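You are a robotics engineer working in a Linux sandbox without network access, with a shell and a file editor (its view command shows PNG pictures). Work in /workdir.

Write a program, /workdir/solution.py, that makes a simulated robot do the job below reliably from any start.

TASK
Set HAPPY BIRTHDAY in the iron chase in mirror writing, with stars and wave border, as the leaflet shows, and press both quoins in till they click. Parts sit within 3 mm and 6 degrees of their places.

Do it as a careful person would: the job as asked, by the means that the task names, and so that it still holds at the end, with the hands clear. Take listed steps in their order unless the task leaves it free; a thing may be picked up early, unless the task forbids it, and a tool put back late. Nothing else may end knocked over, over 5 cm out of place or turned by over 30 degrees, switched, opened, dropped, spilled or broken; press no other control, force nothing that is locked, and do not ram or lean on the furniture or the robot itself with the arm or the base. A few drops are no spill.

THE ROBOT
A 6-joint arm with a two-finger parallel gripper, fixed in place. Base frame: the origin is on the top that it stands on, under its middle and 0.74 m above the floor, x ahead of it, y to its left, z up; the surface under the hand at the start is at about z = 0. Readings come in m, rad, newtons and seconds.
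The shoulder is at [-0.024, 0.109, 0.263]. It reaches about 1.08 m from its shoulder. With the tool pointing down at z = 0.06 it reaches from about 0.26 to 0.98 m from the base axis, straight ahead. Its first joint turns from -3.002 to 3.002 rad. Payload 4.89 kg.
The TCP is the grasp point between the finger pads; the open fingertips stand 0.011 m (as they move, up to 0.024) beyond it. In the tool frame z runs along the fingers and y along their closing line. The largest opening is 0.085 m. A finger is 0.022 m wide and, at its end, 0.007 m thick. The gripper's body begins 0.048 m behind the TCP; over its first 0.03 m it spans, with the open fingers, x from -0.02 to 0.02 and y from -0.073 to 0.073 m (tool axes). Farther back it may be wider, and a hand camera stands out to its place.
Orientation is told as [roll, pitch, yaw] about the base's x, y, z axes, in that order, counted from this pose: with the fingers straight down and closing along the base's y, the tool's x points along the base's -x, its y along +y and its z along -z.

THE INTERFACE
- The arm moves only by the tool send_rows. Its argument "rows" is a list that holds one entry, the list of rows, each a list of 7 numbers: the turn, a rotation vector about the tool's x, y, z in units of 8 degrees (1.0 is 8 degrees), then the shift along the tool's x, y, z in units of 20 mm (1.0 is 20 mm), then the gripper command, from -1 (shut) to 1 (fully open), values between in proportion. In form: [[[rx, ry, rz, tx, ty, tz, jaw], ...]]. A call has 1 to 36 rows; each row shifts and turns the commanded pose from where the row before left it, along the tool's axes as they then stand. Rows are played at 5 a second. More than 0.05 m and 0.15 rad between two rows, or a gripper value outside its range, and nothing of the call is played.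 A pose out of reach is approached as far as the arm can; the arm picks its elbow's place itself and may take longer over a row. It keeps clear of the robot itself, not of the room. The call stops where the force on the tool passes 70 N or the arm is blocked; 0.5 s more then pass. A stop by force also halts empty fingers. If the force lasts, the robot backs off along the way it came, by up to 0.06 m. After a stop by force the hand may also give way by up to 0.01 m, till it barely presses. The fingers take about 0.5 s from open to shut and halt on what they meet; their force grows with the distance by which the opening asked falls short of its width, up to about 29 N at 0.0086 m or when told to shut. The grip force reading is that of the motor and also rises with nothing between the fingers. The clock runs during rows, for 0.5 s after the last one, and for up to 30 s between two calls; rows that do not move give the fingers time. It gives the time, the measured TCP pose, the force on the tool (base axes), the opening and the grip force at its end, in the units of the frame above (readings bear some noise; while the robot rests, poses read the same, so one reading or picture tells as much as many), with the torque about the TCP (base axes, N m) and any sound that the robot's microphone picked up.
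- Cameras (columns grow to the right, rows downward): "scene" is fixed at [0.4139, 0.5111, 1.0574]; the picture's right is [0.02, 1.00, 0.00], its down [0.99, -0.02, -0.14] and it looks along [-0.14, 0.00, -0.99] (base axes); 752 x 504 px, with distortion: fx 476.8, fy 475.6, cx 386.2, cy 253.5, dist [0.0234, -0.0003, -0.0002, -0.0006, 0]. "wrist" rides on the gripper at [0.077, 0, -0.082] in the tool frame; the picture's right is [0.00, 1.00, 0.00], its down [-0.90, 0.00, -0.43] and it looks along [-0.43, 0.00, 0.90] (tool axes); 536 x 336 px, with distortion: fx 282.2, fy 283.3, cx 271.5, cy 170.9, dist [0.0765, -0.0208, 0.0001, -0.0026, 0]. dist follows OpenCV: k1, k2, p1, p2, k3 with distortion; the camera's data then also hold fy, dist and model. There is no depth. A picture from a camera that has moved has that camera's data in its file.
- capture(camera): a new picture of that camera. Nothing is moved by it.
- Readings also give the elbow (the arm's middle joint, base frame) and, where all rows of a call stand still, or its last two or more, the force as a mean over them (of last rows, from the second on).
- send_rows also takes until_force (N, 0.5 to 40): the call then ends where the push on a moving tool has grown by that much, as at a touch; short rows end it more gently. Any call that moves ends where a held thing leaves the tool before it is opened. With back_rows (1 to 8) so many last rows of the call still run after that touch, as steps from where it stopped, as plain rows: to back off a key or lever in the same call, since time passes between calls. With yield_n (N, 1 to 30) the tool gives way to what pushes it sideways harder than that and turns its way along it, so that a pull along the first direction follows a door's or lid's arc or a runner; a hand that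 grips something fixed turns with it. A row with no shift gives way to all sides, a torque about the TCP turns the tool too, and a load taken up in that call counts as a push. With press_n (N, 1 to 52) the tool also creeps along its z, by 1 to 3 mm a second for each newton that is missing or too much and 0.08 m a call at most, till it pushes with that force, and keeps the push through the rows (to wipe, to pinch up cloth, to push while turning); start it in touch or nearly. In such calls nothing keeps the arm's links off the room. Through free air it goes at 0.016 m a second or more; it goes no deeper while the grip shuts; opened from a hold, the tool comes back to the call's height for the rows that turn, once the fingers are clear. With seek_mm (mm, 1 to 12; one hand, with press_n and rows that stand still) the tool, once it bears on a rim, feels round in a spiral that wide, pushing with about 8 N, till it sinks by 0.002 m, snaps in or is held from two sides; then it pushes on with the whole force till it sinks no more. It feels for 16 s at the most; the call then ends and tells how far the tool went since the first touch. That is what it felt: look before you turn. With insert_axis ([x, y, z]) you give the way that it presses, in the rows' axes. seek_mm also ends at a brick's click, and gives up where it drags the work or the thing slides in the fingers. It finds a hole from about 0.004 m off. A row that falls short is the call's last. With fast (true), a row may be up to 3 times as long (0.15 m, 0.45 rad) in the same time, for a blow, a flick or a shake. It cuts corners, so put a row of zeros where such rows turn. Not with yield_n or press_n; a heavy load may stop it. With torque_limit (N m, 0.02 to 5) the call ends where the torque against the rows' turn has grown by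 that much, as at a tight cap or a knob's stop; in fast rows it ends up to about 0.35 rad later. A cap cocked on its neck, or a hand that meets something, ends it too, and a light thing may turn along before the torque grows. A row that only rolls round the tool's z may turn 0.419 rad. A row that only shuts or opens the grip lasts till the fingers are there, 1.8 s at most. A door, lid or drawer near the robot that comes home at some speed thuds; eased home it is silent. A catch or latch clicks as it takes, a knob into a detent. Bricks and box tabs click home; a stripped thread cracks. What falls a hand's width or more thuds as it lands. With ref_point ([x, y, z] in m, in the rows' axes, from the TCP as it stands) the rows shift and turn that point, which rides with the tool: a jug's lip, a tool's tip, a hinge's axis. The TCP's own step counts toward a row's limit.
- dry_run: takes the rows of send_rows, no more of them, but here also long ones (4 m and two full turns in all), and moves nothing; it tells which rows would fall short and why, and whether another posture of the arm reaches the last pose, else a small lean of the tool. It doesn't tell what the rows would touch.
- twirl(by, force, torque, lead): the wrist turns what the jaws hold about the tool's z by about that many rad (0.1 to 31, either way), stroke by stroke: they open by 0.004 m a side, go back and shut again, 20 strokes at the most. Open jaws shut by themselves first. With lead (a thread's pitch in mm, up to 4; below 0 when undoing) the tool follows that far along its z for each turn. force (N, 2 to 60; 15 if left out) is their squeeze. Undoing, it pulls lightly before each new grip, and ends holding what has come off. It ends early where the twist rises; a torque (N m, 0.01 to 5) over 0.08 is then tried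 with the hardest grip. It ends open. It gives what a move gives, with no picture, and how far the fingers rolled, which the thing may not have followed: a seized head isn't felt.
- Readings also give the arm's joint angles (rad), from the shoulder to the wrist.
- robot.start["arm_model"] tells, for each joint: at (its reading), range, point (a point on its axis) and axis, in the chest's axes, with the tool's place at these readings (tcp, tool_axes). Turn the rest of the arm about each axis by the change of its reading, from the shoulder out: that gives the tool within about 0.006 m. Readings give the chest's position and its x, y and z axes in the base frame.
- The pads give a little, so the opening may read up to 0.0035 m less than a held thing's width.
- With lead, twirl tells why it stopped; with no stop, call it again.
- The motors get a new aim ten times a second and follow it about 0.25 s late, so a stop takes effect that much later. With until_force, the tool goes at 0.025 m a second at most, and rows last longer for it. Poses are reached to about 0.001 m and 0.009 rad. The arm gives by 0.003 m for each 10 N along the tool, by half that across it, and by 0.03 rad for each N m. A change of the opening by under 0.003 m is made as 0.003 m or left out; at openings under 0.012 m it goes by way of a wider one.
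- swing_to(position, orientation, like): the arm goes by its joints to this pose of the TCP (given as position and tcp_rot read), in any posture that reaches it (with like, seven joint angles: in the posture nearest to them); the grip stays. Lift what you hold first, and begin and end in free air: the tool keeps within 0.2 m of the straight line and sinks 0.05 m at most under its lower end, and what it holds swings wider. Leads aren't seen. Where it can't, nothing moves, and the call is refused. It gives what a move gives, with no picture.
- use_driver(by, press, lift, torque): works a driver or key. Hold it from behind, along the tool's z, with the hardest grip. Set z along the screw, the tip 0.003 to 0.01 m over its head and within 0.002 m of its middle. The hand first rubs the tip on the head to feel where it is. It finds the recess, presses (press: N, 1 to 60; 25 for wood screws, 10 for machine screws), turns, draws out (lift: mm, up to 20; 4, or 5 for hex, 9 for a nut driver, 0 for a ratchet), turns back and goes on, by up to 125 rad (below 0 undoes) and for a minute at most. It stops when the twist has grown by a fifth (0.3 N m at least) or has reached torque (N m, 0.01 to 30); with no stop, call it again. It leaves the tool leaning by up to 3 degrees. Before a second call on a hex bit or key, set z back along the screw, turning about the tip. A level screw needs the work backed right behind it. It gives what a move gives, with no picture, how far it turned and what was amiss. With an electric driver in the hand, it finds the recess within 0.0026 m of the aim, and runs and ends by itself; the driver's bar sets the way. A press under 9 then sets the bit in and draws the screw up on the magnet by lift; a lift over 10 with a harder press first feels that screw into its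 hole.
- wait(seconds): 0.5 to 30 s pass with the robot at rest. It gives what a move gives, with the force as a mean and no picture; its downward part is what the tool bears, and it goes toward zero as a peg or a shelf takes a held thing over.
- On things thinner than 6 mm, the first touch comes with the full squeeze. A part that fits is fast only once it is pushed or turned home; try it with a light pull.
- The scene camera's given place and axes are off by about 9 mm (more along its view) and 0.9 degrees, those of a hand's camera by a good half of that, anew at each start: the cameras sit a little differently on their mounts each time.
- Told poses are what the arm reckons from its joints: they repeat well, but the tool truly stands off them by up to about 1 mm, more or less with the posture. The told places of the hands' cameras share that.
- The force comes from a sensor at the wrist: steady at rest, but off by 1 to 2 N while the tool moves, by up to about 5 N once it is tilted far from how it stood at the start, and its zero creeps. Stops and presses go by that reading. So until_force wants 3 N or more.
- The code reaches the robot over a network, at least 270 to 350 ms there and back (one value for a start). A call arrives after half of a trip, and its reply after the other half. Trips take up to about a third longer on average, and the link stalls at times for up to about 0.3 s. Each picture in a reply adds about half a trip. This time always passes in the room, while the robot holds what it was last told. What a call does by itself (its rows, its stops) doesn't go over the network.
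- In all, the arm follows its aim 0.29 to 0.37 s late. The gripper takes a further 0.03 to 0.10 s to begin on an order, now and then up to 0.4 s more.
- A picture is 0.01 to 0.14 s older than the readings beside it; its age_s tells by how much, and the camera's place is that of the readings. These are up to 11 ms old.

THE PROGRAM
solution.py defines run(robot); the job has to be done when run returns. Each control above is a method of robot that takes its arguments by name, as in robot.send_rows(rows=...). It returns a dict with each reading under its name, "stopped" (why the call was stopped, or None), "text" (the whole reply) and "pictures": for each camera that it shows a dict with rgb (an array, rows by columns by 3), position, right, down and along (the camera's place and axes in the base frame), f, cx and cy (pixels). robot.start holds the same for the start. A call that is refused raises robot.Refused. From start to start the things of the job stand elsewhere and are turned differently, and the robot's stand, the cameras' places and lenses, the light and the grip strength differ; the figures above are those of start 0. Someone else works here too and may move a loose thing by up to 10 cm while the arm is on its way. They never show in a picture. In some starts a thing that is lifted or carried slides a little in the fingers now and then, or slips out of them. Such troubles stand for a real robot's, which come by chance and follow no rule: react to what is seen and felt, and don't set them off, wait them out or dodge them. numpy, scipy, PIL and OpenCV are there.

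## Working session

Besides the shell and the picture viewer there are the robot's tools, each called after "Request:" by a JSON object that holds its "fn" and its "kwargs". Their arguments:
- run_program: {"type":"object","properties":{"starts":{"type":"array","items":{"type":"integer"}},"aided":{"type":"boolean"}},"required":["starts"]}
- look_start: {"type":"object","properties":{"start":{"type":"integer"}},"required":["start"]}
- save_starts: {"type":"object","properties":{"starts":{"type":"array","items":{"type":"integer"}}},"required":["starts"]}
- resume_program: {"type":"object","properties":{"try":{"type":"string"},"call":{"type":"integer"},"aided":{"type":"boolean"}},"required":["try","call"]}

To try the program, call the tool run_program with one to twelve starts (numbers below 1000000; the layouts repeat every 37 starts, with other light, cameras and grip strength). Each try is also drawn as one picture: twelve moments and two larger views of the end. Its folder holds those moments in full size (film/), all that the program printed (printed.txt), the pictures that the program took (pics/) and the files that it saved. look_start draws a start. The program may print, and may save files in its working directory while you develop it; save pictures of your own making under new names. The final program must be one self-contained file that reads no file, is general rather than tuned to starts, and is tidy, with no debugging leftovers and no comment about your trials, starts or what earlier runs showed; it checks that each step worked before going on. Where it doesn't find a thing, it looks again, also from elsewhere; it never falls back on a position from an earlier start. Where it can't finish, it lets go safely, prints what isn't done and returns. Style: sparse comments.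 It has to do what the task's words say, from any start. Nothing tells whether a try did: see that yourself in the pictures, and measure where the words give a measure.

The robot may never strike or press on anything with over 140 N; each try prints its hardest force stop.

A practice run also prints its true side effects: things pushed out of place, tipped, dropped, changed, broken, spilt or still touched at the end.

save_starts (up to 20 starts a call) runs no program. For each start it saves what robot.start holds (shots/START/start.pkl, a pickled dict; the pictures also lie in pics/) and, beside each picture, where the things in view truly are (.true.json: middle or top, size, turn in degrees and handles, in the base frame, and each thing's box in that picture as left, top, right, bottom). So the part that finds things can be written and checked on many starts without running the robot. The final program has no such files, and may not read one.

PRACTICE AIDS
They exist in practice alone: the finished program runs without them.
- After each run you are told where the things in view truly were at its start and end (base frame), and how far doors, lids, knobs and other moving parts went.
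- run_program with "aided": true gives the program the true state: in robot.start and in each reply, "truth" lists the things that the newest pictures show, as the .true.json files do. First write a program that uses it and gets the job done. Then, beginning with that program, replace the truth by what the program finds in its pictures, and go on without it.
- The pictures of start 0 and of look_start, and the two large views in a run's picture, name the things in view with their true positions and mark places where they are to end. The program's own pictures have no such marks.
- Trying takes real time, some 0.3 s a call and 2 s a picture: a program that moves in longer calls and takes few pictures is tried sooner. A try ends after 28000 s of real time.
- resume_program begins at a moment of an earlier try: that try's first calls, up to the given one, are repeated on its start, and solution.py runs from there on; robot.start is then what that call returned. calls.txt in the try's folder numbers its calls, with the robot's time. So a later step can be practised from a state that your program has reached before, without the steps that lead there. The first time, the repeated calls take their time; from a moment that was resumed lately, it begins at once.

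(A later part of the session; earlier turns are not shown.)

Request:
{"fn": "run_program", "kwargs": {"starts": [372,397,388,391,403,378,392], "aided": true}}

```text
start 372: the program crashed; ended at 336 s after 12 calls; force stops 0; side effects: none; picture: runs/028_start372/film.png
truly, at the start (base frame, m): iron chase middle [0.151, -0.51, 0.019], turned 68.0 degrees; star block middle [0.238, -0.126, 0.017], turned 175.0 degrees; letter h block middle [0.334, -0.363, 0.021], turned 148.0 degrees; letter a block middle [0.186, -0.691, 0.021], turned 5.0 degrees; letter p block middle [0.277, -0.179, 0.021], turned -147.0 degrees; letter p block middle [0.24, -0.345, 0.021], turned -93.0 degrees; letter y block middle [0.287, -0.878, 0.021], turned 162.0 degrees; star block middle [0.368, -0.834, 0.021], turned 62.0 degrees; letter b block middle [0.318, -0.656, 0.021], turned 102.0 degrees; letter i block middle [0.251, -0.244, 0.021], turned -132.0 degrees; letter r block middle [0.218, -0.861, 0.021], turned 128.0 degrees; letter t block middle [0.125, -0.349, 0.021], turned -90.0 degrees; letter h block middle [0.144, -0.666, 0.021], turned 35.0 degrees; letter d block middle [0.087, -0.291, 0.009], turned -62.0 degrees; letter a block middle [0.175, -0.789, 0.021], turned -87.0 degrees; letter y block middle [0.336, -0.152, 0.021], turned -159.0 degrees
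truly, at the end (base frame, m): iron chase middle [0.151, -0.51, 0.019], turned 68.0 degrees; star block middle [0.238, -0.126, 0.017], turned 175.0 degrees; letter h block middle [0.334, -0.363, 0.021], turned 148.0 degrees; letter a block middle [0.186, -0.691, 0.021], turned 5.0 degrees; letter p block middle [0.277, -0.179, 0.021], turned -147.0 degrees; letter p block middle [0.24, -0.345, 0.021], turned -93.0 degrees; letter y block middle [0.287, -0.878, 0.021], turned 162.0 degrees; star block middle [0.368, -0.834, 0.021], turned 62.0 degrees; letter b block middle [0.318, -0.656, 0.021], turned 102.0 degrees; letter i block middle [0.251, -0.244, 0.021], turned -132.0 degrees; letter r block middle [0.218, -0.861, 0.021], turned 128.0 degrees; letter t block middle [0.125, -0.349, 0.021], turned -90.0 degrees; letter h block middle [0.144, -0.666, 0.021], turned 35.0 degrees; letter d block middle [0.087, -0.291, 0.009], turned -62.0 degrees; letter a block middle [0.175, -0.789, 0.021], turned -87.0 degrees; letter y block middle [0.336, -0.152, 0.021], turned -159.0 degrees
  return np.nanmean(a, axis, out=out, keepdims=keepdims)
  return np.nanmean(a, axis, out=out, keepdims=keepdims)
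Traceback (most recent call last):
  File "solution.py", line 2167, in run
    print("time", [r["time"] for *_, r in _LOG if "time" in r][-1], "cpu", round(time.process_time() - t0), "calls", len(_LOG), "pictures", sum(n == "capture" for n, *_ in _LOG))
                  ~~~~~~~~~~~~~~~~~~~~~~~~~~~~~~~~~~~~~~~~~~~~^^^^
IndexError: list index out of range

start 397: the program ran to its end; ended at 1264 s after 507 calls; force stops 0; side effects: none; picture: runs/028_start397/film.png
truly, at the start (base frame, m): iron chase middle [0.275, -0.51, 0.019], turned -90.0 degrees; star block middle [0.372, -0.245, 0.021], turned -41.0 degrees; letter h block middle [0.419, -0.353, 0.021], turned 122.0 degrees; letter a block middle [0.235, -0.714, 0.021], turned -124.0 degrees; letter p block middle [0.294, -0.155, 0.021], turned -117.0 degrees; letter p block middle [0.298, -0.33, 0.021], turned -50.0 degrees; letter y block middle [0.391, -0.859, 0.021], turned -76.0 degrees; star block middle [0.249, -0.839, 0.021], turned -40.0 degrees; letter b block middle [0.39, -0.628, 0.021], turned 103.0 degrees; letter i block middle [0.201, -0.178, 0.021], turned 3.0 degrees; letter r block middle [0.351, -0.811, 0.021], turned -90.0 degrees; letter t block middle [0.17, -0.267, 0.021], turned 158.0 degrees; letter h block middle [0.153, -0.663, 0.017], turned -81.0 degrees; letter d block middle [0.285, -0.204, 0.021], turned -50.0 degrees; letter a block middle [0.241, -0.661, 0.021], turned -153.0 degrees; letter y block middle [0.466, -0.232, 0.017], turned -86.0 degrees
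truly, at the end (base frame, m): iron chase middle [0.276, -0.511, 0.019], turned -90.0 degrees; star block middle [0.321, -0.579, 0.029], turned -90.0 degrees; letter h block middle [0.269, -0.516, 0.029], turned -90.0 degrees; letter a block middle [0.269, -0.481, 0.029], turned -90.0 degrees; letter p block middle [0.321, -0.503, 0.029], turned -90.0 degrees; letter p block middle [0.321, -0.522, 0.029], turned -90.0 degrees; letter y block middle [0.27, -0.462, 0.029], turned -90.0 degrees; star block middle [0.322, -0.463, 0.029], turned -90.0 degrees; letter b block middle [0.269, -0.581, 0.029], turned -90.0 degrees; letter i block middle [0.269, -0.566, 0.029], turned -90.0 degrees; letter r block middle [0.269, -0.55, 0.029], turned -90.0 degrees; letter t block middle [0.269, -0.533, 0.029], turned -90.0 degrees; letter h block middle [0.321, -0.559, 0.029], turned -90.0 degrees; letter d block middle [0.269, -0.499, 0.029], turned -90.0 degrees; letter a block middle [0.321, -0.541, 0.029], turned -90.0 degrees; letter y block middle [0.321, -0.484, 0.029], turned -90.0 degrees
1 troubles; 507 The forme is set, and both quoins have clicked. 507 time 1263.5 cpu 178 calls 507 pictures 124

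start 388: the program ran to its end; ended at 1320 s after 536 calls; force stops 0; side effects: none; picture: runs/028_start388/film.png
truly, at the start (base frame, m): iron chase middle [0.186, -0.545, 0.017], turned -84.0 degrees; star block middle [0.419, -0.313, 0.021], turned 87.0 degrees; letter h block middle [0.447, -0.49, 0.021], turned 145.0 degrees; letter a block middle [0.146, -0.714, 0.012], turned 22.0 degrees; letter p block middle [0.27, -0.195, 0.021], turned 167.0 degrees; letter p block middle [0.347, -0.39, 0.021], turned -25.0 degrees; letter y block middle [0.332, -0.832, 0.021], turned 78.0 degrees; star block middle [0.37, -0.884, 0.021], turned 81.0 degrees; letter b block middle [0.402, -0.674, 0.021], turned 72.0 degrees; letter i block middle [0.251, -0.338, 0.021], turned 168.0 degrees; letter r block middle [0.427, -0.814, 0.021], turned 118.0 degrees; letter t block middle [0.157, -0.354, 0.018], turned -121.0 degrees; letter h block middle [0.233, -0.912, 0.021], turned 89.0 degrees; letter d block middle [0.062, -0.255, 0.012], turned -10.0 degrees; letter a block middle [0.216, -0.863, 0.021], turned 146.0 degrees; letter y block middle [0.416, -0.215, 0.021], turned -56.0 degrees
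truly, at the end (base frame, m): iron chase middle [0.185, -0.546, 0.017], turned -84.0 degrees; star block middle [0.237, -0.609, 0.029], turned -84.0 degrees; letter h block middle [0.235, -0.589, 0.029], turned -84.0 degrees; letter a block middle [0.233, -0.571, 0.029], turned -84.0 degrees; letter p block middle [0.229, -0.534, 0.028], turned -84.0 degrees; letter p block middle [0.231, -0.553, 0.029], turned -84.0 degrees; letter y block middle [0.227, -0.514, 0.028], turned -84.0 degrees; star block middle [0.225, -0.494, 0.028], turned -84.0 degrees; letter b block middle [0.185, -0.616, 0.027], turned -84.0 degrees; letter i block middle [0.184, -0.602, 0.027], turned 96.0 degrees; letter r block middle [0.182, -0.586, 0.027], turned -84.0 degrees; letter t block middle [0.18, -0.569, 0.027], turned -84.0 degrees; letter h block middle [0.178, -0.552, 0.027], turned -84.0 degrees; letter d block middle [0.177, -0.535, 0.027], turned -84.0 degrees; letter a block middle [0.175, -0.518, 0.027], turned -84.0 degrees; letter y block middle [0.173, -0.499, 0.027], turned -84.0 degrees
1 troubles; 536 The forme is set, and both quoins have clicked. 536 time 1319.5 cpu 202 calls 536 pictures 131

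start 391: the program ran to its end; ended at 1262 s after 505 calls; force stops 0; side effects: none; picture: runs/028_start391/film.png
truly, at the start (base frame, m): iron chase middle [0.205, -0.542, 0.017], turned 88.0 degrees; star block middle [0.367, -0.281, 0.021], turned -172.0 degrees; letter h block middle [0.355, -0.67, 0.021], turned -87.0 degrees; letter a block middle [0.204, -0.769, 0.021], turned 25.0 degrees; letter p block middle [0.155, -0.286, 0.017], turned 44.0 degrees; letter p block middle [0.431, -0.41, 0.021], turned 0.0 degrees; letter y block middle [0.446, -0.885, 0.021], turned 134.0 degrees; star block middle [0.285, -0.927, 0.021], turned 33.0 degrees; letter b block middle [0.366, -0.762, 0.021], turned 25.0 degrees; letter i block middle [0.183, -0.404, 0.021], turned 16.0 degrees; letter r block middle [0.431, -0.802, 0.021], turned -50.0 degrees; letter t block middle [0.233, -0.283, 0.021], turned -157.0 degrees; letter h block middle [0.242, -0.847, 0.021], turned -106.0 degrees; letter d block middle [0.234, -0.232, 0.021], turned 15.0 degrees; letter a block middle [0.146, -0.704, 0.009], turned 164.0 degrees; letter y block middle [0.412, -0.242, 0.021], turned 20.0 degrees
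truly, at the end (base frame, m): iron chase middle [0.205, -0.542, 0.017], turned 88.0 degrees; star block middle [0.161, -0.473, 0.027], turned 88.0 degrees; letter h block middle [0.16, -0.493, 0.027], turned 88.0 degrees; letter a block middle [0.159, -0.511, 0.027], turned 88.0 degrees; letter p block middle [0.159, -0.548, 0.027], turned 88.0 degrees; letter p block middle [0.159, -0.529, 0.027], turned 88.0 degrees; letter y block middle [0.21, -0.591, 0.028], turned 89.0 degrees; star block middle [0.157, -0.589, 0.026], turned 88.0 degrees; letter b block middle [0.212, -0.472, 0.028], turned 88.0 degrees; letter i block middle [0.212, -0.486, 0.028], turned 88.0 degrees; letter r block middle [0.212, -0.502, 0.028], turned 88.0 degrees; letter t block middle [0.211, -0.52, 0.028], turned 88.0 degrees; letter h block middle [0.211, -0.537, 0.028], turned 88.0 degrees; letter d block middle [0.21, -0.554, 0.028], turned 89.0 degrees; letter a block middle [0.21, -0.572, 0.028], turned 89.0 degrees; letter y block middle [0.158, -0.568, 0.027], turned 88.0 degrees
0 troubles; 505 The forme is set, and both quoins have clicked. 505 time 1261.9 cpu 170 calls 505 pictures 123

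start 403: the program ran to its end; ended at 1129 s after 444 calls; force stops 0; side effects: none; picture: runs/028_start403/film.png
truly, at the start (base frame, m): iron chase middle [0.536, -0.299, 0.017], turned 44.0 degrees; star block middle [0.502, 0.085, 0.021], turned 49.0 degrees; letter h block middle [0.724, -0.086, 0.021], turned 95.0 degrees; letter a block middle [0.825, -0.48, 0.021], turned 166.0 degrees; letter p block middle [0.308, -0.174, 0.012], turned 162.0 degrees; letter p block middle [0.495, -0.099, 0.021], turned -158.0 degrees; letter y block middle [0.832, -0.375, 0.021], turned -39.0 degrees; star block middle [0.873, -0.26, 0.021], turned 119.0 degrees; letter b block middle [0.765, -0.219, 0.021], turned -124.0 degrees; letter i block middle [0.287, -0.256, 0.012], turned -159.0 degrees; letter r block middle [0.849, -0.432, 0.021], turned -82.0 degrees; letter t block middle [0.449, -0.011, 0.021], turned -67.0 degrees; letter h block middle [0.695, -0.385, 0.021], turned 106.0 degrees; letter d block middle [0.299, -0.018, 0.021], turned -6.0 degrees; letter a block middle [0.646, -0.361, 0.021], turned 99.0 degrees; letter y block middle [0.463, 0.146, 0.021], turned 101.0 degrees
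truly, at the end (base frame, m): iron chase middle [0.536, -0.3, 0.017], turned 44.0 degrees; star block middle [0.469, -0.302, 0.023], turned 44.0 degrees; letter h block middle [0.544, -0.301, 0.027], turned 44.0 degrees; letter a block middle [0.519, -0.326, 0.024], turned 44.0 degrees; letter p block middle [0.498, -0.274, 0.026], turned 44.0 degrees; letter p block middle [0.512, -0.26, 0.028], turned 44.0 degrees; letter y block middle [0.484, -0.287, 0.025], turned 44.0 degrees; star block middle [0.552, -0.221, 0.032], turned 44.0 degrees; letter b block middle [0.59, -0.256, 0.033], turned 44.0 degrees; letter i block middle [0.579, -0.266, 0.031], turned -136.0 degrees; letter r block middle [0.568, -0.278, 0.03], turned 44.0 degrees; letter t block middle [0.556, -0.29, 0.029], turned 44.0 degrees; letter h block middle [0.538, -0.235, 0.031], turned 44.0 degrees; letter d block middle [0.531, -0.314, 0.026], turned 44.0 degrees; letter a block middle [0.525, -0.247, 0.029], turned 44.0 degrees; letter y block middle [0.505, -0.339, 0.023], turned 44.0 degrees
3 troubles; 444 The forme is set, and both quoins have clicked. 444 time 1128.4 cpu 171 calls 444 pictures 114

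start 378: the program ran to its end; ended at 1435 s after 567 calls; force stops 0; side effects: none; picture: runs/028_start378/film.png
truly, at the start (base frame, m): iron chase middle [0.275, -0.56, 0.019], turned -90.0 degrees; star block middle [0.45, -0.325, 0.021], turned -160.0 degrees; letter h block middle [0.45, -0.475, 0.021], turned 175.0 degrees; letter a block middle [0.238, -0.843, 0.021], turned -75.0 degrees; letter p block middle [0.276, -0.235, 0.021], turned 20.0 degrees; letter p block middle [0.468, -0.556, 0.01], turned -3.0 degrees; letter y block middle [0.289, -0.924, 0.021], turned 94.0 degrees; star block middle [0.353, -0.781, 0.021], turned 26.0 degrees; letter b block middle [0.406, -0.771, 0.021], turned 39.0 degrees; letter i block middle [0.146, -0.317, 0.006], turned 0.0 degrees; letter r block middle [0.342, -0.906, 0.021], turned 83.0 degrees; letter t block middle [0.053, -0.549, 0.012], turned 47.0 degrees; letter h block middle [0.239, -0.781, 0.021], turned -36.0 degrees; letter d block middle [0.301, -0.305, 0.021], turned 7.0 degrees; letter a block middle [0.103, -0.715, 0.012], turned 150.0 degrees; letter y block middle [0.401, -0.208, 0.021], turned 62.0 degrees
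truly, at the end (base frame, m): iron chase middle [0.275, -0.56, 0.019], turned -90.0 degrees; star block middle [0.321, -0.512, 0.029], turned -90.0 degrees; letter h block middle [0.269, -0.566, 0.029], turned -90.0 degrees; letter a block middle [0.269, -0.531, 0.029], turned -90.0 degrees; letter p block middle [0.321, -0.572, 0.029], turned -90.0 degrees; letter p block middle [0.321, -0.553, 0.029], turned -90.0 degrees; letter y block middle [0.269, -0.511, 0.029], turned -90.0 degrees; star block middle [0.321, -0.628, 0.029], turned -90.0 degrees; letter b block middle [0.269, -0.63, 0.029], turned -90.0 degrees; letter i block middle [0.269, -0.616, 0.029], turned 90.0 degrees; letter r block middle [0.269, -0.6, 0.029], turned -90.0 degrees; letter t block middle [0.269, -0.582, 0.029], turned -90.0 degrees; letter h block middle [0.321, -0.608, 0.029], turned -90.0 degrees; letter d block middle [0.269, -0.548, 0.029], turned -90.0 degrees; letter a block middle [0.321, -0.59, 0.029], turned -90.0 degrees; letter y block middle [0.321, -0.533, 0.029], turned -90.0 degrees
0 troubles; 567 The forme is set, and both quoins have clicked. 567 time 1434.9 cpu 240 calls 567 pictures 152

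start 392: the program ran to its end; ended at 1283 s after 506 calls; force stops 0; side effects: none; picture: runs/028_start392/film.png
truly, at the start (base frame, m): iron chase middle [0.275, -0.56, 0.019], turned -90.0 degrees; star block middle [0.406, -0.253, 0.021], turned -127.0 degrees; letter h block middle [0.345, -0.409, 0.021], turned -17.0 degrees; letter a block middle [0.243, -0.71, 0.021], turned 5.0 degrees; letter p block middle [0.331, -0.2, 0.021], turned 27.0 degrees; letter p block middle [0.405, -0.364, 0.021], turned 133.0 degrees; letter y block middle [0.298, -0.908, 0.021], turned -134.0 degrees; star block middle [0.462, -0.814, 0.019], turned 125.0 degrees; letter b block middle [0.423, -0.751, 0.021], turned 30.0 degrees; letter i block middle [0.09, -0.523, 0.012], turned 6.0 degrees; letter r block middle [0.414, -0.903, 0.021], turned 96.0 degrees; letter t block middle [0.282, -0.214, 0.021], turned -172.0 degrees; letter h block middle [0.202, -0.73, 0.021], turned -170.0 degrees; letter d block middle [0.178, -0.371, 0.021], turned 0.0 degrees; letter a block middle [0.154, -0.715, 0.017], turned -53.0 degrees; letter y block middle [0.464, -0.304, 0.018], turned -114.0 degrees
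truly, at the end (base frame, m): iron chase middle [0.275, -0.56, 0.019], turned -90.0 degrees; star block middle [0.32, -0.628, 0.029], turned -90.0 degrees; letter h block middle [0.321, -0.608, 0.029], turned -90.0 degrees; letter a block middle [0.321, -0.59, 0.029], turned -90.0 degrees; letter p block middle [0.321, -0.553, 0.029], turned -90.0 degrees; letter p block middle [0.321, -0.572, 0.029], turned -90.0 degrees; letter y block middle [0.269, -0.512, 0.029], turned -90.0 degrees; star block middle [0.32, -0.512, 0.029], turned -90.0 degrees; letter b block middle [0.269, -0.63, 0.029], turned -90.0 degrees; letter i block middle [0.269, -0.616, 0.029], turned 90.0 degrees; letter r block middle [0.269, -0.6, 0.029], turned -90.0 degrees; letter t block middle [0.269, -0.583, 0.029], turned -90.0 degrees; letter h block middle [0.269, -0.566, 0.029], turned -90.0 degrees; letter d block middle [0.269, -0.548, 0.029], turned -90.0 degrees; letter a block middle [0.269, -0.531, 0.029], turned -90.0 degrees; letter y block middle [0.321, -0.533, 0.029], turned -90.0 degrees
1 troubles; 506 The forme is set, and both quoins have clicked. 506 time 1282.6 cpu 188 calls 506 pictures 126
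```

```bash
cd /workdir; wc -l src/*.py; ls runs | tail -10
```

```text
    85 src/a_base.py
   304 src/b_arm.py
   270 src/c_view.py
   153 src/d_bench.py
    98 src/dev_tail.py
   189 src/e_parts.py
    67 src/exp_data.py
    27 src/exp_dry.py
    33 src/exp_head.py
    23 src/exp_shelf.py
    59 src/exp_survey.py
   381 src/f_world.py
   264 src/g_plan.py
   430 src/h_job.py
  2383 total
027_start348
027_start358
027_start364
028_start372
028_start378
028_start388
028_start391
028_start392
028_start397
028_start403
```

```bash
cd /workdir; cat src/a_base.py src/b_arm.py
```

```text
"""Sets HAPPY BIRTHDAY in the chase, with stars and wave border, and locks it with both quoins."""
from functools import cache, cached_property
from heapq import merge
from itertools import islice

import cv2
import numpy as np
from scipy.ndimage import gaussian_filter1d, map_coordinates, minimum_filter1d
from scipy.spatial.transform import Rotation

MM = 1e-3
DEG = np.pi / 180
EX, EY, EZ = np.eye(3)
DOWN = np.diag([-1.0, 1.0, -1.0])
inv = np.linalg.inv
norm = np.linalg.norm

BOARD_HALF = np.array([370, 145, 4.5]) * MM
CHASE_HALF = np.array([100.6, 84, 9.5]) * MM
LEAFLET_SLOPE = 60 * DEG
TRAVEL_FLOOR = 0.05


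class Trouble(Exception):
    """A step did not work out."""


def turn(axis, angle):
    return Rotation.from_rotvec(np.asarray(axis, float) * angle).as_matrix()


def pose(R=np.eye(3), p=(0, 0, 0)):
    T = np.eye(4)
    T[:3, :3], T[:3, 3] = R, p
    return T


HALF_TURN = pose(turn(EZ, np.pi))


def shifted(T, d):
    return pose(T[:3, :3], T[:3, 3] + d)


def twist(x):
    return pose(Rotation.from_rotvec(x[:3]).as_matrix(), x[3:])


def untwist(T):
    return np.r_[Rotation.from_matrix(T[:3, :3]).as_rotvec(), T[:3, 3]]


def apply(T, P):
    return np.asarray(P) @ T[:3, :3].T + T[:3, 3]


def unit(v):
    return v / np.maximum(norm(v, axis=-1, keepdims=True), 1e-12)


def align(a, b):
    """The least rotation that takes direction a to direction b."""
    axis = np.cross(a + 1e-9 * EX, b)
    return turn(unit(axis), np.arctan2(norm(axis), a @ b))


def lattice(*axes):
    return np.stack(np.meshgrid(*axes, indexing="ij"), -1).reshape(-1, len(axes))


def corners(half):
    return lattice(*[(-h, h) for h in half])


def box(low, high, frame=np.eye(4)):
    """A box as the pose of its middle and its half sizes."""
    return frame @ pose(p=np.add(low, high) / 2), np.subtract(high, low) / 2


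def box_distance(body, P):
    T, half = body
    d = np.abs((P - T[:3, 3]) @ T[:3, :3]) - half
    return norm(np.maximum(d, 0), axis=-1) + np.minimum(d.max(-1), 0)


def fingertip(opening):
    """How far the fingertips stand beyond the TCP."""
    return np.sqrt(0.0575 ** 2 - (opening / 2 - 0.0057) ** 2) - 0.033


def hand_balls(opening):
    """The hand as balls (x, y, z, radius) in the tool frame; the camera comes last."""
    y, z = opening / 2 / MM, fingertip(opening) / MM
    finger = np.vstack([
        lattice(np.linspace(-11, 11, 5), (y, y + 7), (z, z - 6), (0,)),
        lattice((-7.5, 0, 7.5), (y + 3.5,), z - np.array([4, 10, 16, 23, 30]), (3.7,)),
        *[lattice((-7.5, 0, 7.5), (y + 2.8 + back / 2,), (z - back,), (3.7,)) for back in (9, 16, 23, 30, 37)],
        lattice((-7, 7), (y + 9,), (z - 37,), (7,)),
        lattice((-12, 12), (y + 8,), (z - 46,), (8,)),
        lattice((-8, 8), (y + 25,), (z - 51,), (8,)),
        lattice((-6, 6), (y / 2 + 43,), (z / 2 - 61,), (9,)),
        lattice((-6, 6), (60,), (-73 - y / 3,), (10,)),
        lattice((-8, 8), (y / 2 + 14,), (z / 2 - 62,), (13,))])
    body = np.vstack([
        lattice((0,), (-22, 0, 22), (-78,), (24,)),
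        lattice((0,), (0,), (-115, -145, -175, -205), (43,)),
        lattice((-43,), (-7, 7), (-90, -108), (13,)),
        [(55, 0, -108, 12), (82, 0, -93, 25)]])
    return np.vstack([finger, finger * (1, -1, 1, 1), body]) * MM


class Kinematics:
    """Closed-form model of the arm in its elbow-up posture."""

    WRIST, FOREARM, UPPER_ARM = np.s_[:7], np.s_[4:14], np.s_[14:22]
    RADII = np.array([54, 60] + [50] * 5 + [46] * 4 + [58] * 3 + [62] * 8 + [22] * 10 + [93] * 2 + [53] * 2) * MM

    def __init__(self, start):
        model = start["arm_model"]
        point, side = np.array(model["point"]), np.array(model["axis"][1])
        tool_z = np.array(model["tool_axes"])[2]
        self.origin = start["chest position"] + point[0]
        self.upper = norm(np.cross(point[3] - point[1], side))
        self.fore = norm(np.cross(point[4] - point[3], side))
        self.offset = (point[6] - point[0]) @ side
        self.neck = norm(np.cross(point[5] - point[6], tool_z))
        self.hand = (model["tcp"] - point[5]) @ tool_z
        self.limits = np.delete(model["range"], 2, 0) + [
            (0.1, -0.1), (0.1, -0.1), (0.25, -0.1), (0.1, -0.1), (3.4, -0.3), (0.06, -0.06)]

    def solve(self, T):
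        """Joint angles, whether they are allowed, and the links as balls, for a stack of poses."""
        z = T[:, :3, 2]
        wrist = T[:, :3, 3] - self.hand * z - self.origin
        reach = np.hypot(wrist[:, 0], wrist[:, 1])
        q1 = np.arctan2(wrist[:, 1], wrist[:, 0]) - np.arcsin(np.minimum(self.offset / reach, 1))
        ahead = np.c_[np.cos(q1), np.sin(q1), 0 * q1]
        side = np.cross(EZ, ahead)
        neck = unit(np.cross(side, z))
        knuckle = wrist + self.neck * neck - self.offset * side
        r, h = (knuckle * ahead).sum(1), knuckle[:, 2]
        bend = (r * r + h * h - self.upper ** 2 - self.fore ** 2) / (2 * self.upper * self.fore)
        q3 = np.arccos(np.clip(bend, -1, 1))
        q2 = np.arctan2(r, h) - np.arctan2(self.fore * np.sin(q3), self.upper + self.fore * np.cos(q3))
        q4 = q2 + q3 - np.arctan2(neck[:, 2], -(neck * ahead).sum(1))
        q5 = np.arccos(np.clip((side * z).sum(1), -1, 1))
        q6 = np.arctan2(-(T[:, :3, 1] * neck).sum(1), (T[:, :3, 0] * neck).sum(1))
        q = np.c_[q1, q2, q3, q4, q5, q6]
        allowed = ((q > self.limits[:, 0]) & (q < self.limits[:, 1])).all(1) & (r > 0.08)
        elbow = self.upper * (ahead * np.sin(q2)[:, None] + EZ * np.cos(q2)[:, None])
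        links = [wrist, wrist - 0.02 * z, wrist + 0.05 * neck]
        links += [knuckle + s * side for s in (self.offset, 0.09, 0.04, -0.01)]
        links += [knuckle + s * (elbow - knuckle) for s in (0.15, 0.35, 0.55, 0.75, 0.88, 1)]
        links += [elbow + 0.07 * side] + [s * elbow + 0.145 * side for s in (0, 0.2, 0.4, 0.6, 0.7, 0.8, 0.9, 1)]
        links += [elbow + 0.205 * side + 0.04 * (ahead * np.cos(a) + EZ * np.sin(a)) for a in np.arange(10) * 36 * DEG]
        links += [s * elbow + 0.149 * side for s in (0.89, 0.97)]
        links += [s * elbow + 0.184 * side + 0.022 * unit(np.cross(side, elbow)) for s in (0.875, 1)]
        return q, allowed, np.stack(links, 1) + self.origin

    def forward(self, q):
        """The tool's poses for a stack of joint angles."""
        q1, q2, q3, q4, q5, q6 = q.T[..., None]
        ahead = EX * np.cos(q1) + EY * np.sin(q1)
        side = np.cross(EZ, ahead)
        knuckle = sum(length * (ahead * np.sin(a) + EZ * np.cos(a)) for length, a in ((self.upper, q2), (self.fore, q2 + q3)))
        neck = EZ * np.sin(q2 + q3 - q4) - ahead * np.cos(q2 + q3 - q4)
        z = side * np.cos(q5) + np.cross(neck, side) * np.sin(q5)
        x = neck * np.cos(q6) + np.cross(z, neck) * np.sin(q6)
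        T = np.tile(np.eye(4), (len(q), 1, 1))
        T[:, :3] = np.stack([x, np.cross(z, x), z, self.origin + knuckle + self.offset * side - self.neck * neck + self.hand * z], -1)
        return T

    def with_last_joint(self, T, q6):
        now = self.solve(T)[0][:, 5]
        return T @ np.array([pose(turn(EZ, a)) for a in q6 - now])


class Arm:
    """Moves the hand, and keeps it and the links off the stand and the boxes in self.room."""

    STAND = [box((-0.13, -0.226, 0), (0.156, 0.116, 0.106)), box((-0.125, -0.217, 0), (-0.051, -0.143, 1))]

    def __init__(self, robot):
        self.robot, self.state = robot, robot.start
        self.model = Kinematics(robot.start)
        self.aim = self.tool
        self.jaw = self.opening
        self.load = np.zeros((0, 4))
        self.room, self.shunned, self.clicks = [], [], 0

    @property
    def tool(self):
        return pose(Rotation.from_euler("xyz", self.state["tcp_rot"]).as_matrix() @ DOWN, self.state["position"])

    @property
    def opening(self):
        return self.state["opening"]

    @property
    def give(self):
        """How far the force on the tool bends it away from its commanded place."""
        R = self.tool[:3, :3]
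        return R @ (self.state["force"] @ R * (0.15, 0.15, 0.3)) * MM

    def follow(self, path, jaw=None, **options):
        """Plays the poses as rows; gives the reason for a stop, or None."""
        if jaw is not None:
            self.jaw = jaw
        command = float(np.clip(self.jaw / 0.0425 - 1, -1, 1))
        for i in range(0, len(path), 36):
            chain = [self.aim, *path[i:i + 36]]
            steps = [untwist(inv(a) @ b) for a, b in zip(chain, chain[1:])]
            rows = [[*map(float, s[:3] / (8 * DEG)), *map(float, s[3:] / 0.02), command] for s in steps]
            self.state = self.robot.send_rows(rows=[rows], **options)
            self.clicks += any(sound in str(self.state.get("heard")) for sound in ("snap", "click"))
            stopped = self.state["stopped"] or ("out of reach" if "out of reach" in self.state["text"] else None)
            if stopped and "row's line" in stopped:
                self.aim = self.nearest_on(chain)
            elif stopped:
                self.aim = self.tool
            else:
                self.aim = shifted(self.tool, -self.give) if "press_n" in options else chain[-1]
            if "leant on" in self.state["text"]:
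                self.room[1:] = [(T, half + 0.004) for T, half in self.room[1:]]
                stopped = "the arm was blocked"
            if stopped:
                return stopped
        return None

    def nearest_on(self, chain):
        here, spots = self.tool[:3, 3], []
        for a, b in zip(chain, chain[1:]):
            d = b[:3, 3] - a[:3, 3]
            spots.append(shifted(a, d * np.clip((here - a[:3, 3]) @ d / max(d @ d, 1e-12), 0, 1)))
        return min(spots, key=lambda T: norm(T[:3, 3] - here))

    @staticmethod
    def line(start, end, step=0.03):
        spin = Rotation.from_matrix(start[:3, :3].T @ end[:3, :3]).as_rotvec()
        d = end[:3, 3] - start[:3, 3]
        n = int(max(norm(d) / step, norm(spin) / 0.13)) + 1
        return [pose(start[:3, :3] @ turn(spin, s), start[:3, 3] + d * s) for s in np.arange(1, n + 1) / n]

    def move(self, goal, step=0.03, jaw=None, **options):
        return self.follow(self.line(self.aim, goal, step), jaw, **options)

    def grip(self, opening):
        self.follow([self.aim] * 2, opening)

    def clearance(self, poses, opening, boxes=(), floor=0.0, load=None):
        """The least gap of hand, load and links to their surroundings for each pose; -1 out of reach."""
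        poses, model = np.asarray(poses), self.model
        q, allowed, links = model.solve(poses)
        balls = hand_balls(opening) if load is None else np.vstack([load, hand_balls(opening)])
        gap = np.full(len(poses), -1.0)
        if not allowed.any():
            return gap
        poses, q, links = poses[allowed], q[allowed], links[allowed]
        hand = balls[:, :3] @ poses[:, :3, :3].transpose(0, 2, 1) + poses[:, None, :3, 3]
        P, radius = np.concatenate([hand, links], 1), np.r_[balls[:, 3], model.RADII]
        gaps = [(P[..., 2] - radius).min(1) - floor]
        low, high = P.min(0) - radius[:, None] - 0.03, P.max(0) + radius[:, None] + 0.03
        for T, half in [*self.STAND, *self.room, *boxes]:
            extent = np.abs(T[:3, :3]) @ half
            near = ((low < T[:3, 3] + extent) & (high > T[:3, 3] - extent)).all(1)
            if near.any():
                gaps.append((box_distance((T, half), P[:, near]) - radius[near]).min(1))
        end = np.s_[len(balls) - 13:len(balls) + model.WRIST.stop]
        gaps.append((norm(P[:, :end.stop, :2] - model.origin[:2], axis=-1) - radius[:end.stop]).min(1) - 0.07)
        for mine, others in ((np.s_[len(balls) - 1:len(balls)], model.FOREARM), (end, model.UPPER_ARM)):
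            apart = norm(P[:, mine, None] - links[:, None, others], axis=-1) - radius[mine, None] - model.RADII[others]
            gaps.append(apart.min((1, 2)))
        gaps += [0.2 * (norm(q - failed, axis=1) - 0.08) for failed in self.shunned]
        gap[allowed] = np.min(gaps, 0)
        return gap

    def shun(self, T):
        """Keeps later plans away from a pose that did not work out."""
        self.shunned.append(self.model.solve(T[None])[0][0])

    def sweep(self, start, end):
        """A path round the base on which the last joint turns evenly and so stays in its range."""
        q6 = self.model.solve(np.array([start, end]))[0][:, 5]
        a, b = (T[:3, 3] - self.model.origin * (1, 1, 0) for T in (start, end))
        tilt = Rotation.from_matrix(align(start[:3, 2], end[:3, 2])).as_rotvec()
        n = int(max(norm(b - a) / 0.04, np.hypot(norm(tilt), q6[1] - q6[0]) / 0.13)) + 1
        while True:
            s = np.arange(n + 1)[:, None] / n
            places = a + (b - a) * s
            places[:, :2] = unit(places[:, :2]) * (norm(a[:2]) * (1 - s) + norm(b[:2]) * s) + self.model.origin[:2]
            path = np.array([pose(turn(tilt, t) @ start[:3, :3], p) for t, p in zip(s, places)])
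            path = self.model.with_last_joint(path, q6[0] + (q6[1] - q6[0]) * s[:, 0])
            steps = np.array([untwist(inv(p) @ q) for p, q in zip(path, path[1:])])
            excess = max(norm(steps[:, :3], axis=1).max() / 0.145, norm(steps[:, 3:], axis=1).max() / 0.045)
            if excess < 1 or n > 200:
                return list(path[1:])
            n = int(n * min(excess, 2)) + 1

    def swing(self, a, b):
        """A path on which all joints turn evenly."""
        n = int(np.abs(b - a) @ (1, 1, 1, 1, 1, 1) / 0.14 + np.abs(b - a) @ (1, 0.9, 0.5, 0.3, 0.3, 0) / 0.06) + 1
        return list(self.model.forward(np.linspace(a, b, n + 1)[1:]))

    def explore(self, goal, passable):
        """Grows trees of joint angles from both ends till they meet; gives the shortened path, or None."""
        chance, ends = np.random.default_rng(len(self.shunned)), self.model.solve(np.array([self.aim, goal]))[0]
        low, high = np.clip([ends.min(0) - 0.7, ends.max(0) + 0.7], *self.model.limits.T)
        trees, straight = [[[q]] for q in ends], np.linspace(self.aim[:3, 3], goal[:3, 3], 30)

        def linked(a, b):
            path = np.array([self.model.forward(a[None])[0], *self.swing(a, b)])
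            close = norm((path[:, None, :3, 3] - straight) / leeway, axis=-1).min(1).max() < 1
            return close and np.abs(np.diff(self.model.solve(path)[0], axis=0)).max() < 0.2 and passable(path)

        def nearest(tree, q):
            return min(tree, key=lambda branch: norm(branch[-1] - q))

        for k in range(900 if len(self.load) else 500):
            wish, leeway = chance.uniform(low, high), np.inf
            if len(self.load):  # a load stays low and near the straight line
                T, leeway = self.model.forward(wish[None]), np.array([1, 1, 0.5]) * (0.1 + 0.0005 * k)
                T[0, :3, 3] = chance.choice(straight) + chance.uniform((-0.7, -0.7, 0), 0.7) * leeway
                wish = self.model.solve(T)[0][0]
            branch = nearest(trees[k % 2], wish)
            q = branch[-1] + (wish - branch[-1]) * min(chance.uniform(0.1, 0.8) / norm(wish - branch[-1]), 1)
            if not linked(branch[-1], q):
                continue
            trees[k % 2].append([*branch, q])
            head, tail = (nearest(tree, q) for tree in trees)
            if linked(head[-1], tail[-1]):
                stops, path = head + tail[::-1], []
                while len(stops) > 1:
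                    far = next((i for i in range(len(stops) - 1, 1, -1) if linked(stops[0], stops[i])), 1)
                    path, stops = path + self.swing(stops[0], stops[far]), stops[far:]
                return path
        return None

    def route(self, goal, boxes=()):
        opening = max(self.opening, self.jaw)
        needed = min(0.008, self.clearance([goal], opening, boxes, TRAVEL_FLOOR, self.load)[0] - 0.001)

        def passable(path):
            """Free all along, or getting freer and freer from a tight start."""
            gap = self.clearance(path, opening, boxes, TRAVEL_FLOOR, self.load)
            return gap[-1] > -1 and (gap > np.minimum(np.maximum.accumulate(gap) - 0.0005, needed)).all()

        if needed > -1:
            for rise in (0, 0.015, 0.04, 0.09):
                stops = [self.aim, *[shifted(T, EZ * rise) for T in (self.aim, goal) if rise], goal]
                path = [T for a, b in zip(stops, stops[1:]) for T in self.sweep(a, b)]
                if passable([self.aim, *path]):
                    return path
            path = self.explore(goal, passable)
            if path:
                return path
        self.shun(goal)
        raise Trouble("no free path")

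    def travel(self, goal, boxes=(), jaw=None):
        """Goes through free air; there the commanded pose is the measured one, whatever earlier pushes left."""
        if jaw is not None:
            self.jaw = jaw
        for _ in range(3):
            path = [self.aim, *self.route(goal, boxes)]
            stopped = self.follow(path[1:])
            if stopped:
                if "left the tool" not in stopped:
                    self.back_out(path)
                raise Trouble(stopped)
            miss = untwist(inv(self.aim) @ self.tool)
            if norm(miss[3:]) < 0.003:
                self.aim = self.aim @ twist(0.15 * miss)
                return
            self.follow([self.aim] * 2)
            self.aim = self.tool
        raise Trouble("the arm fell short")

    def back_out(self, path):
        """Goes a little way back along a path on which the arm was stopped."""
        k = np.argmin([norm(untwist(inv(T) @ self.tool) * (0.3, 0.3, 0.3, 1, 1, 1)) for T in path])
        self.shun(path[min(k + 1, len(path) - 1)])
        self.follow(self.line(self.aim, path[max(k - 1, 0)]) + path[max(k - 3, 0):max(k - 1, 0)][::-1])

    def effort(self, poses):
        """Roughly the seconds that it takes to get to each pose."""
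        q = self.model.solve(np.array([self.aim, *poses]))[0]
        return (np.abs(q[1:] - q[0]) * (2, 1, 1, 1.2, 1.2, 1.4)).max(1)
```

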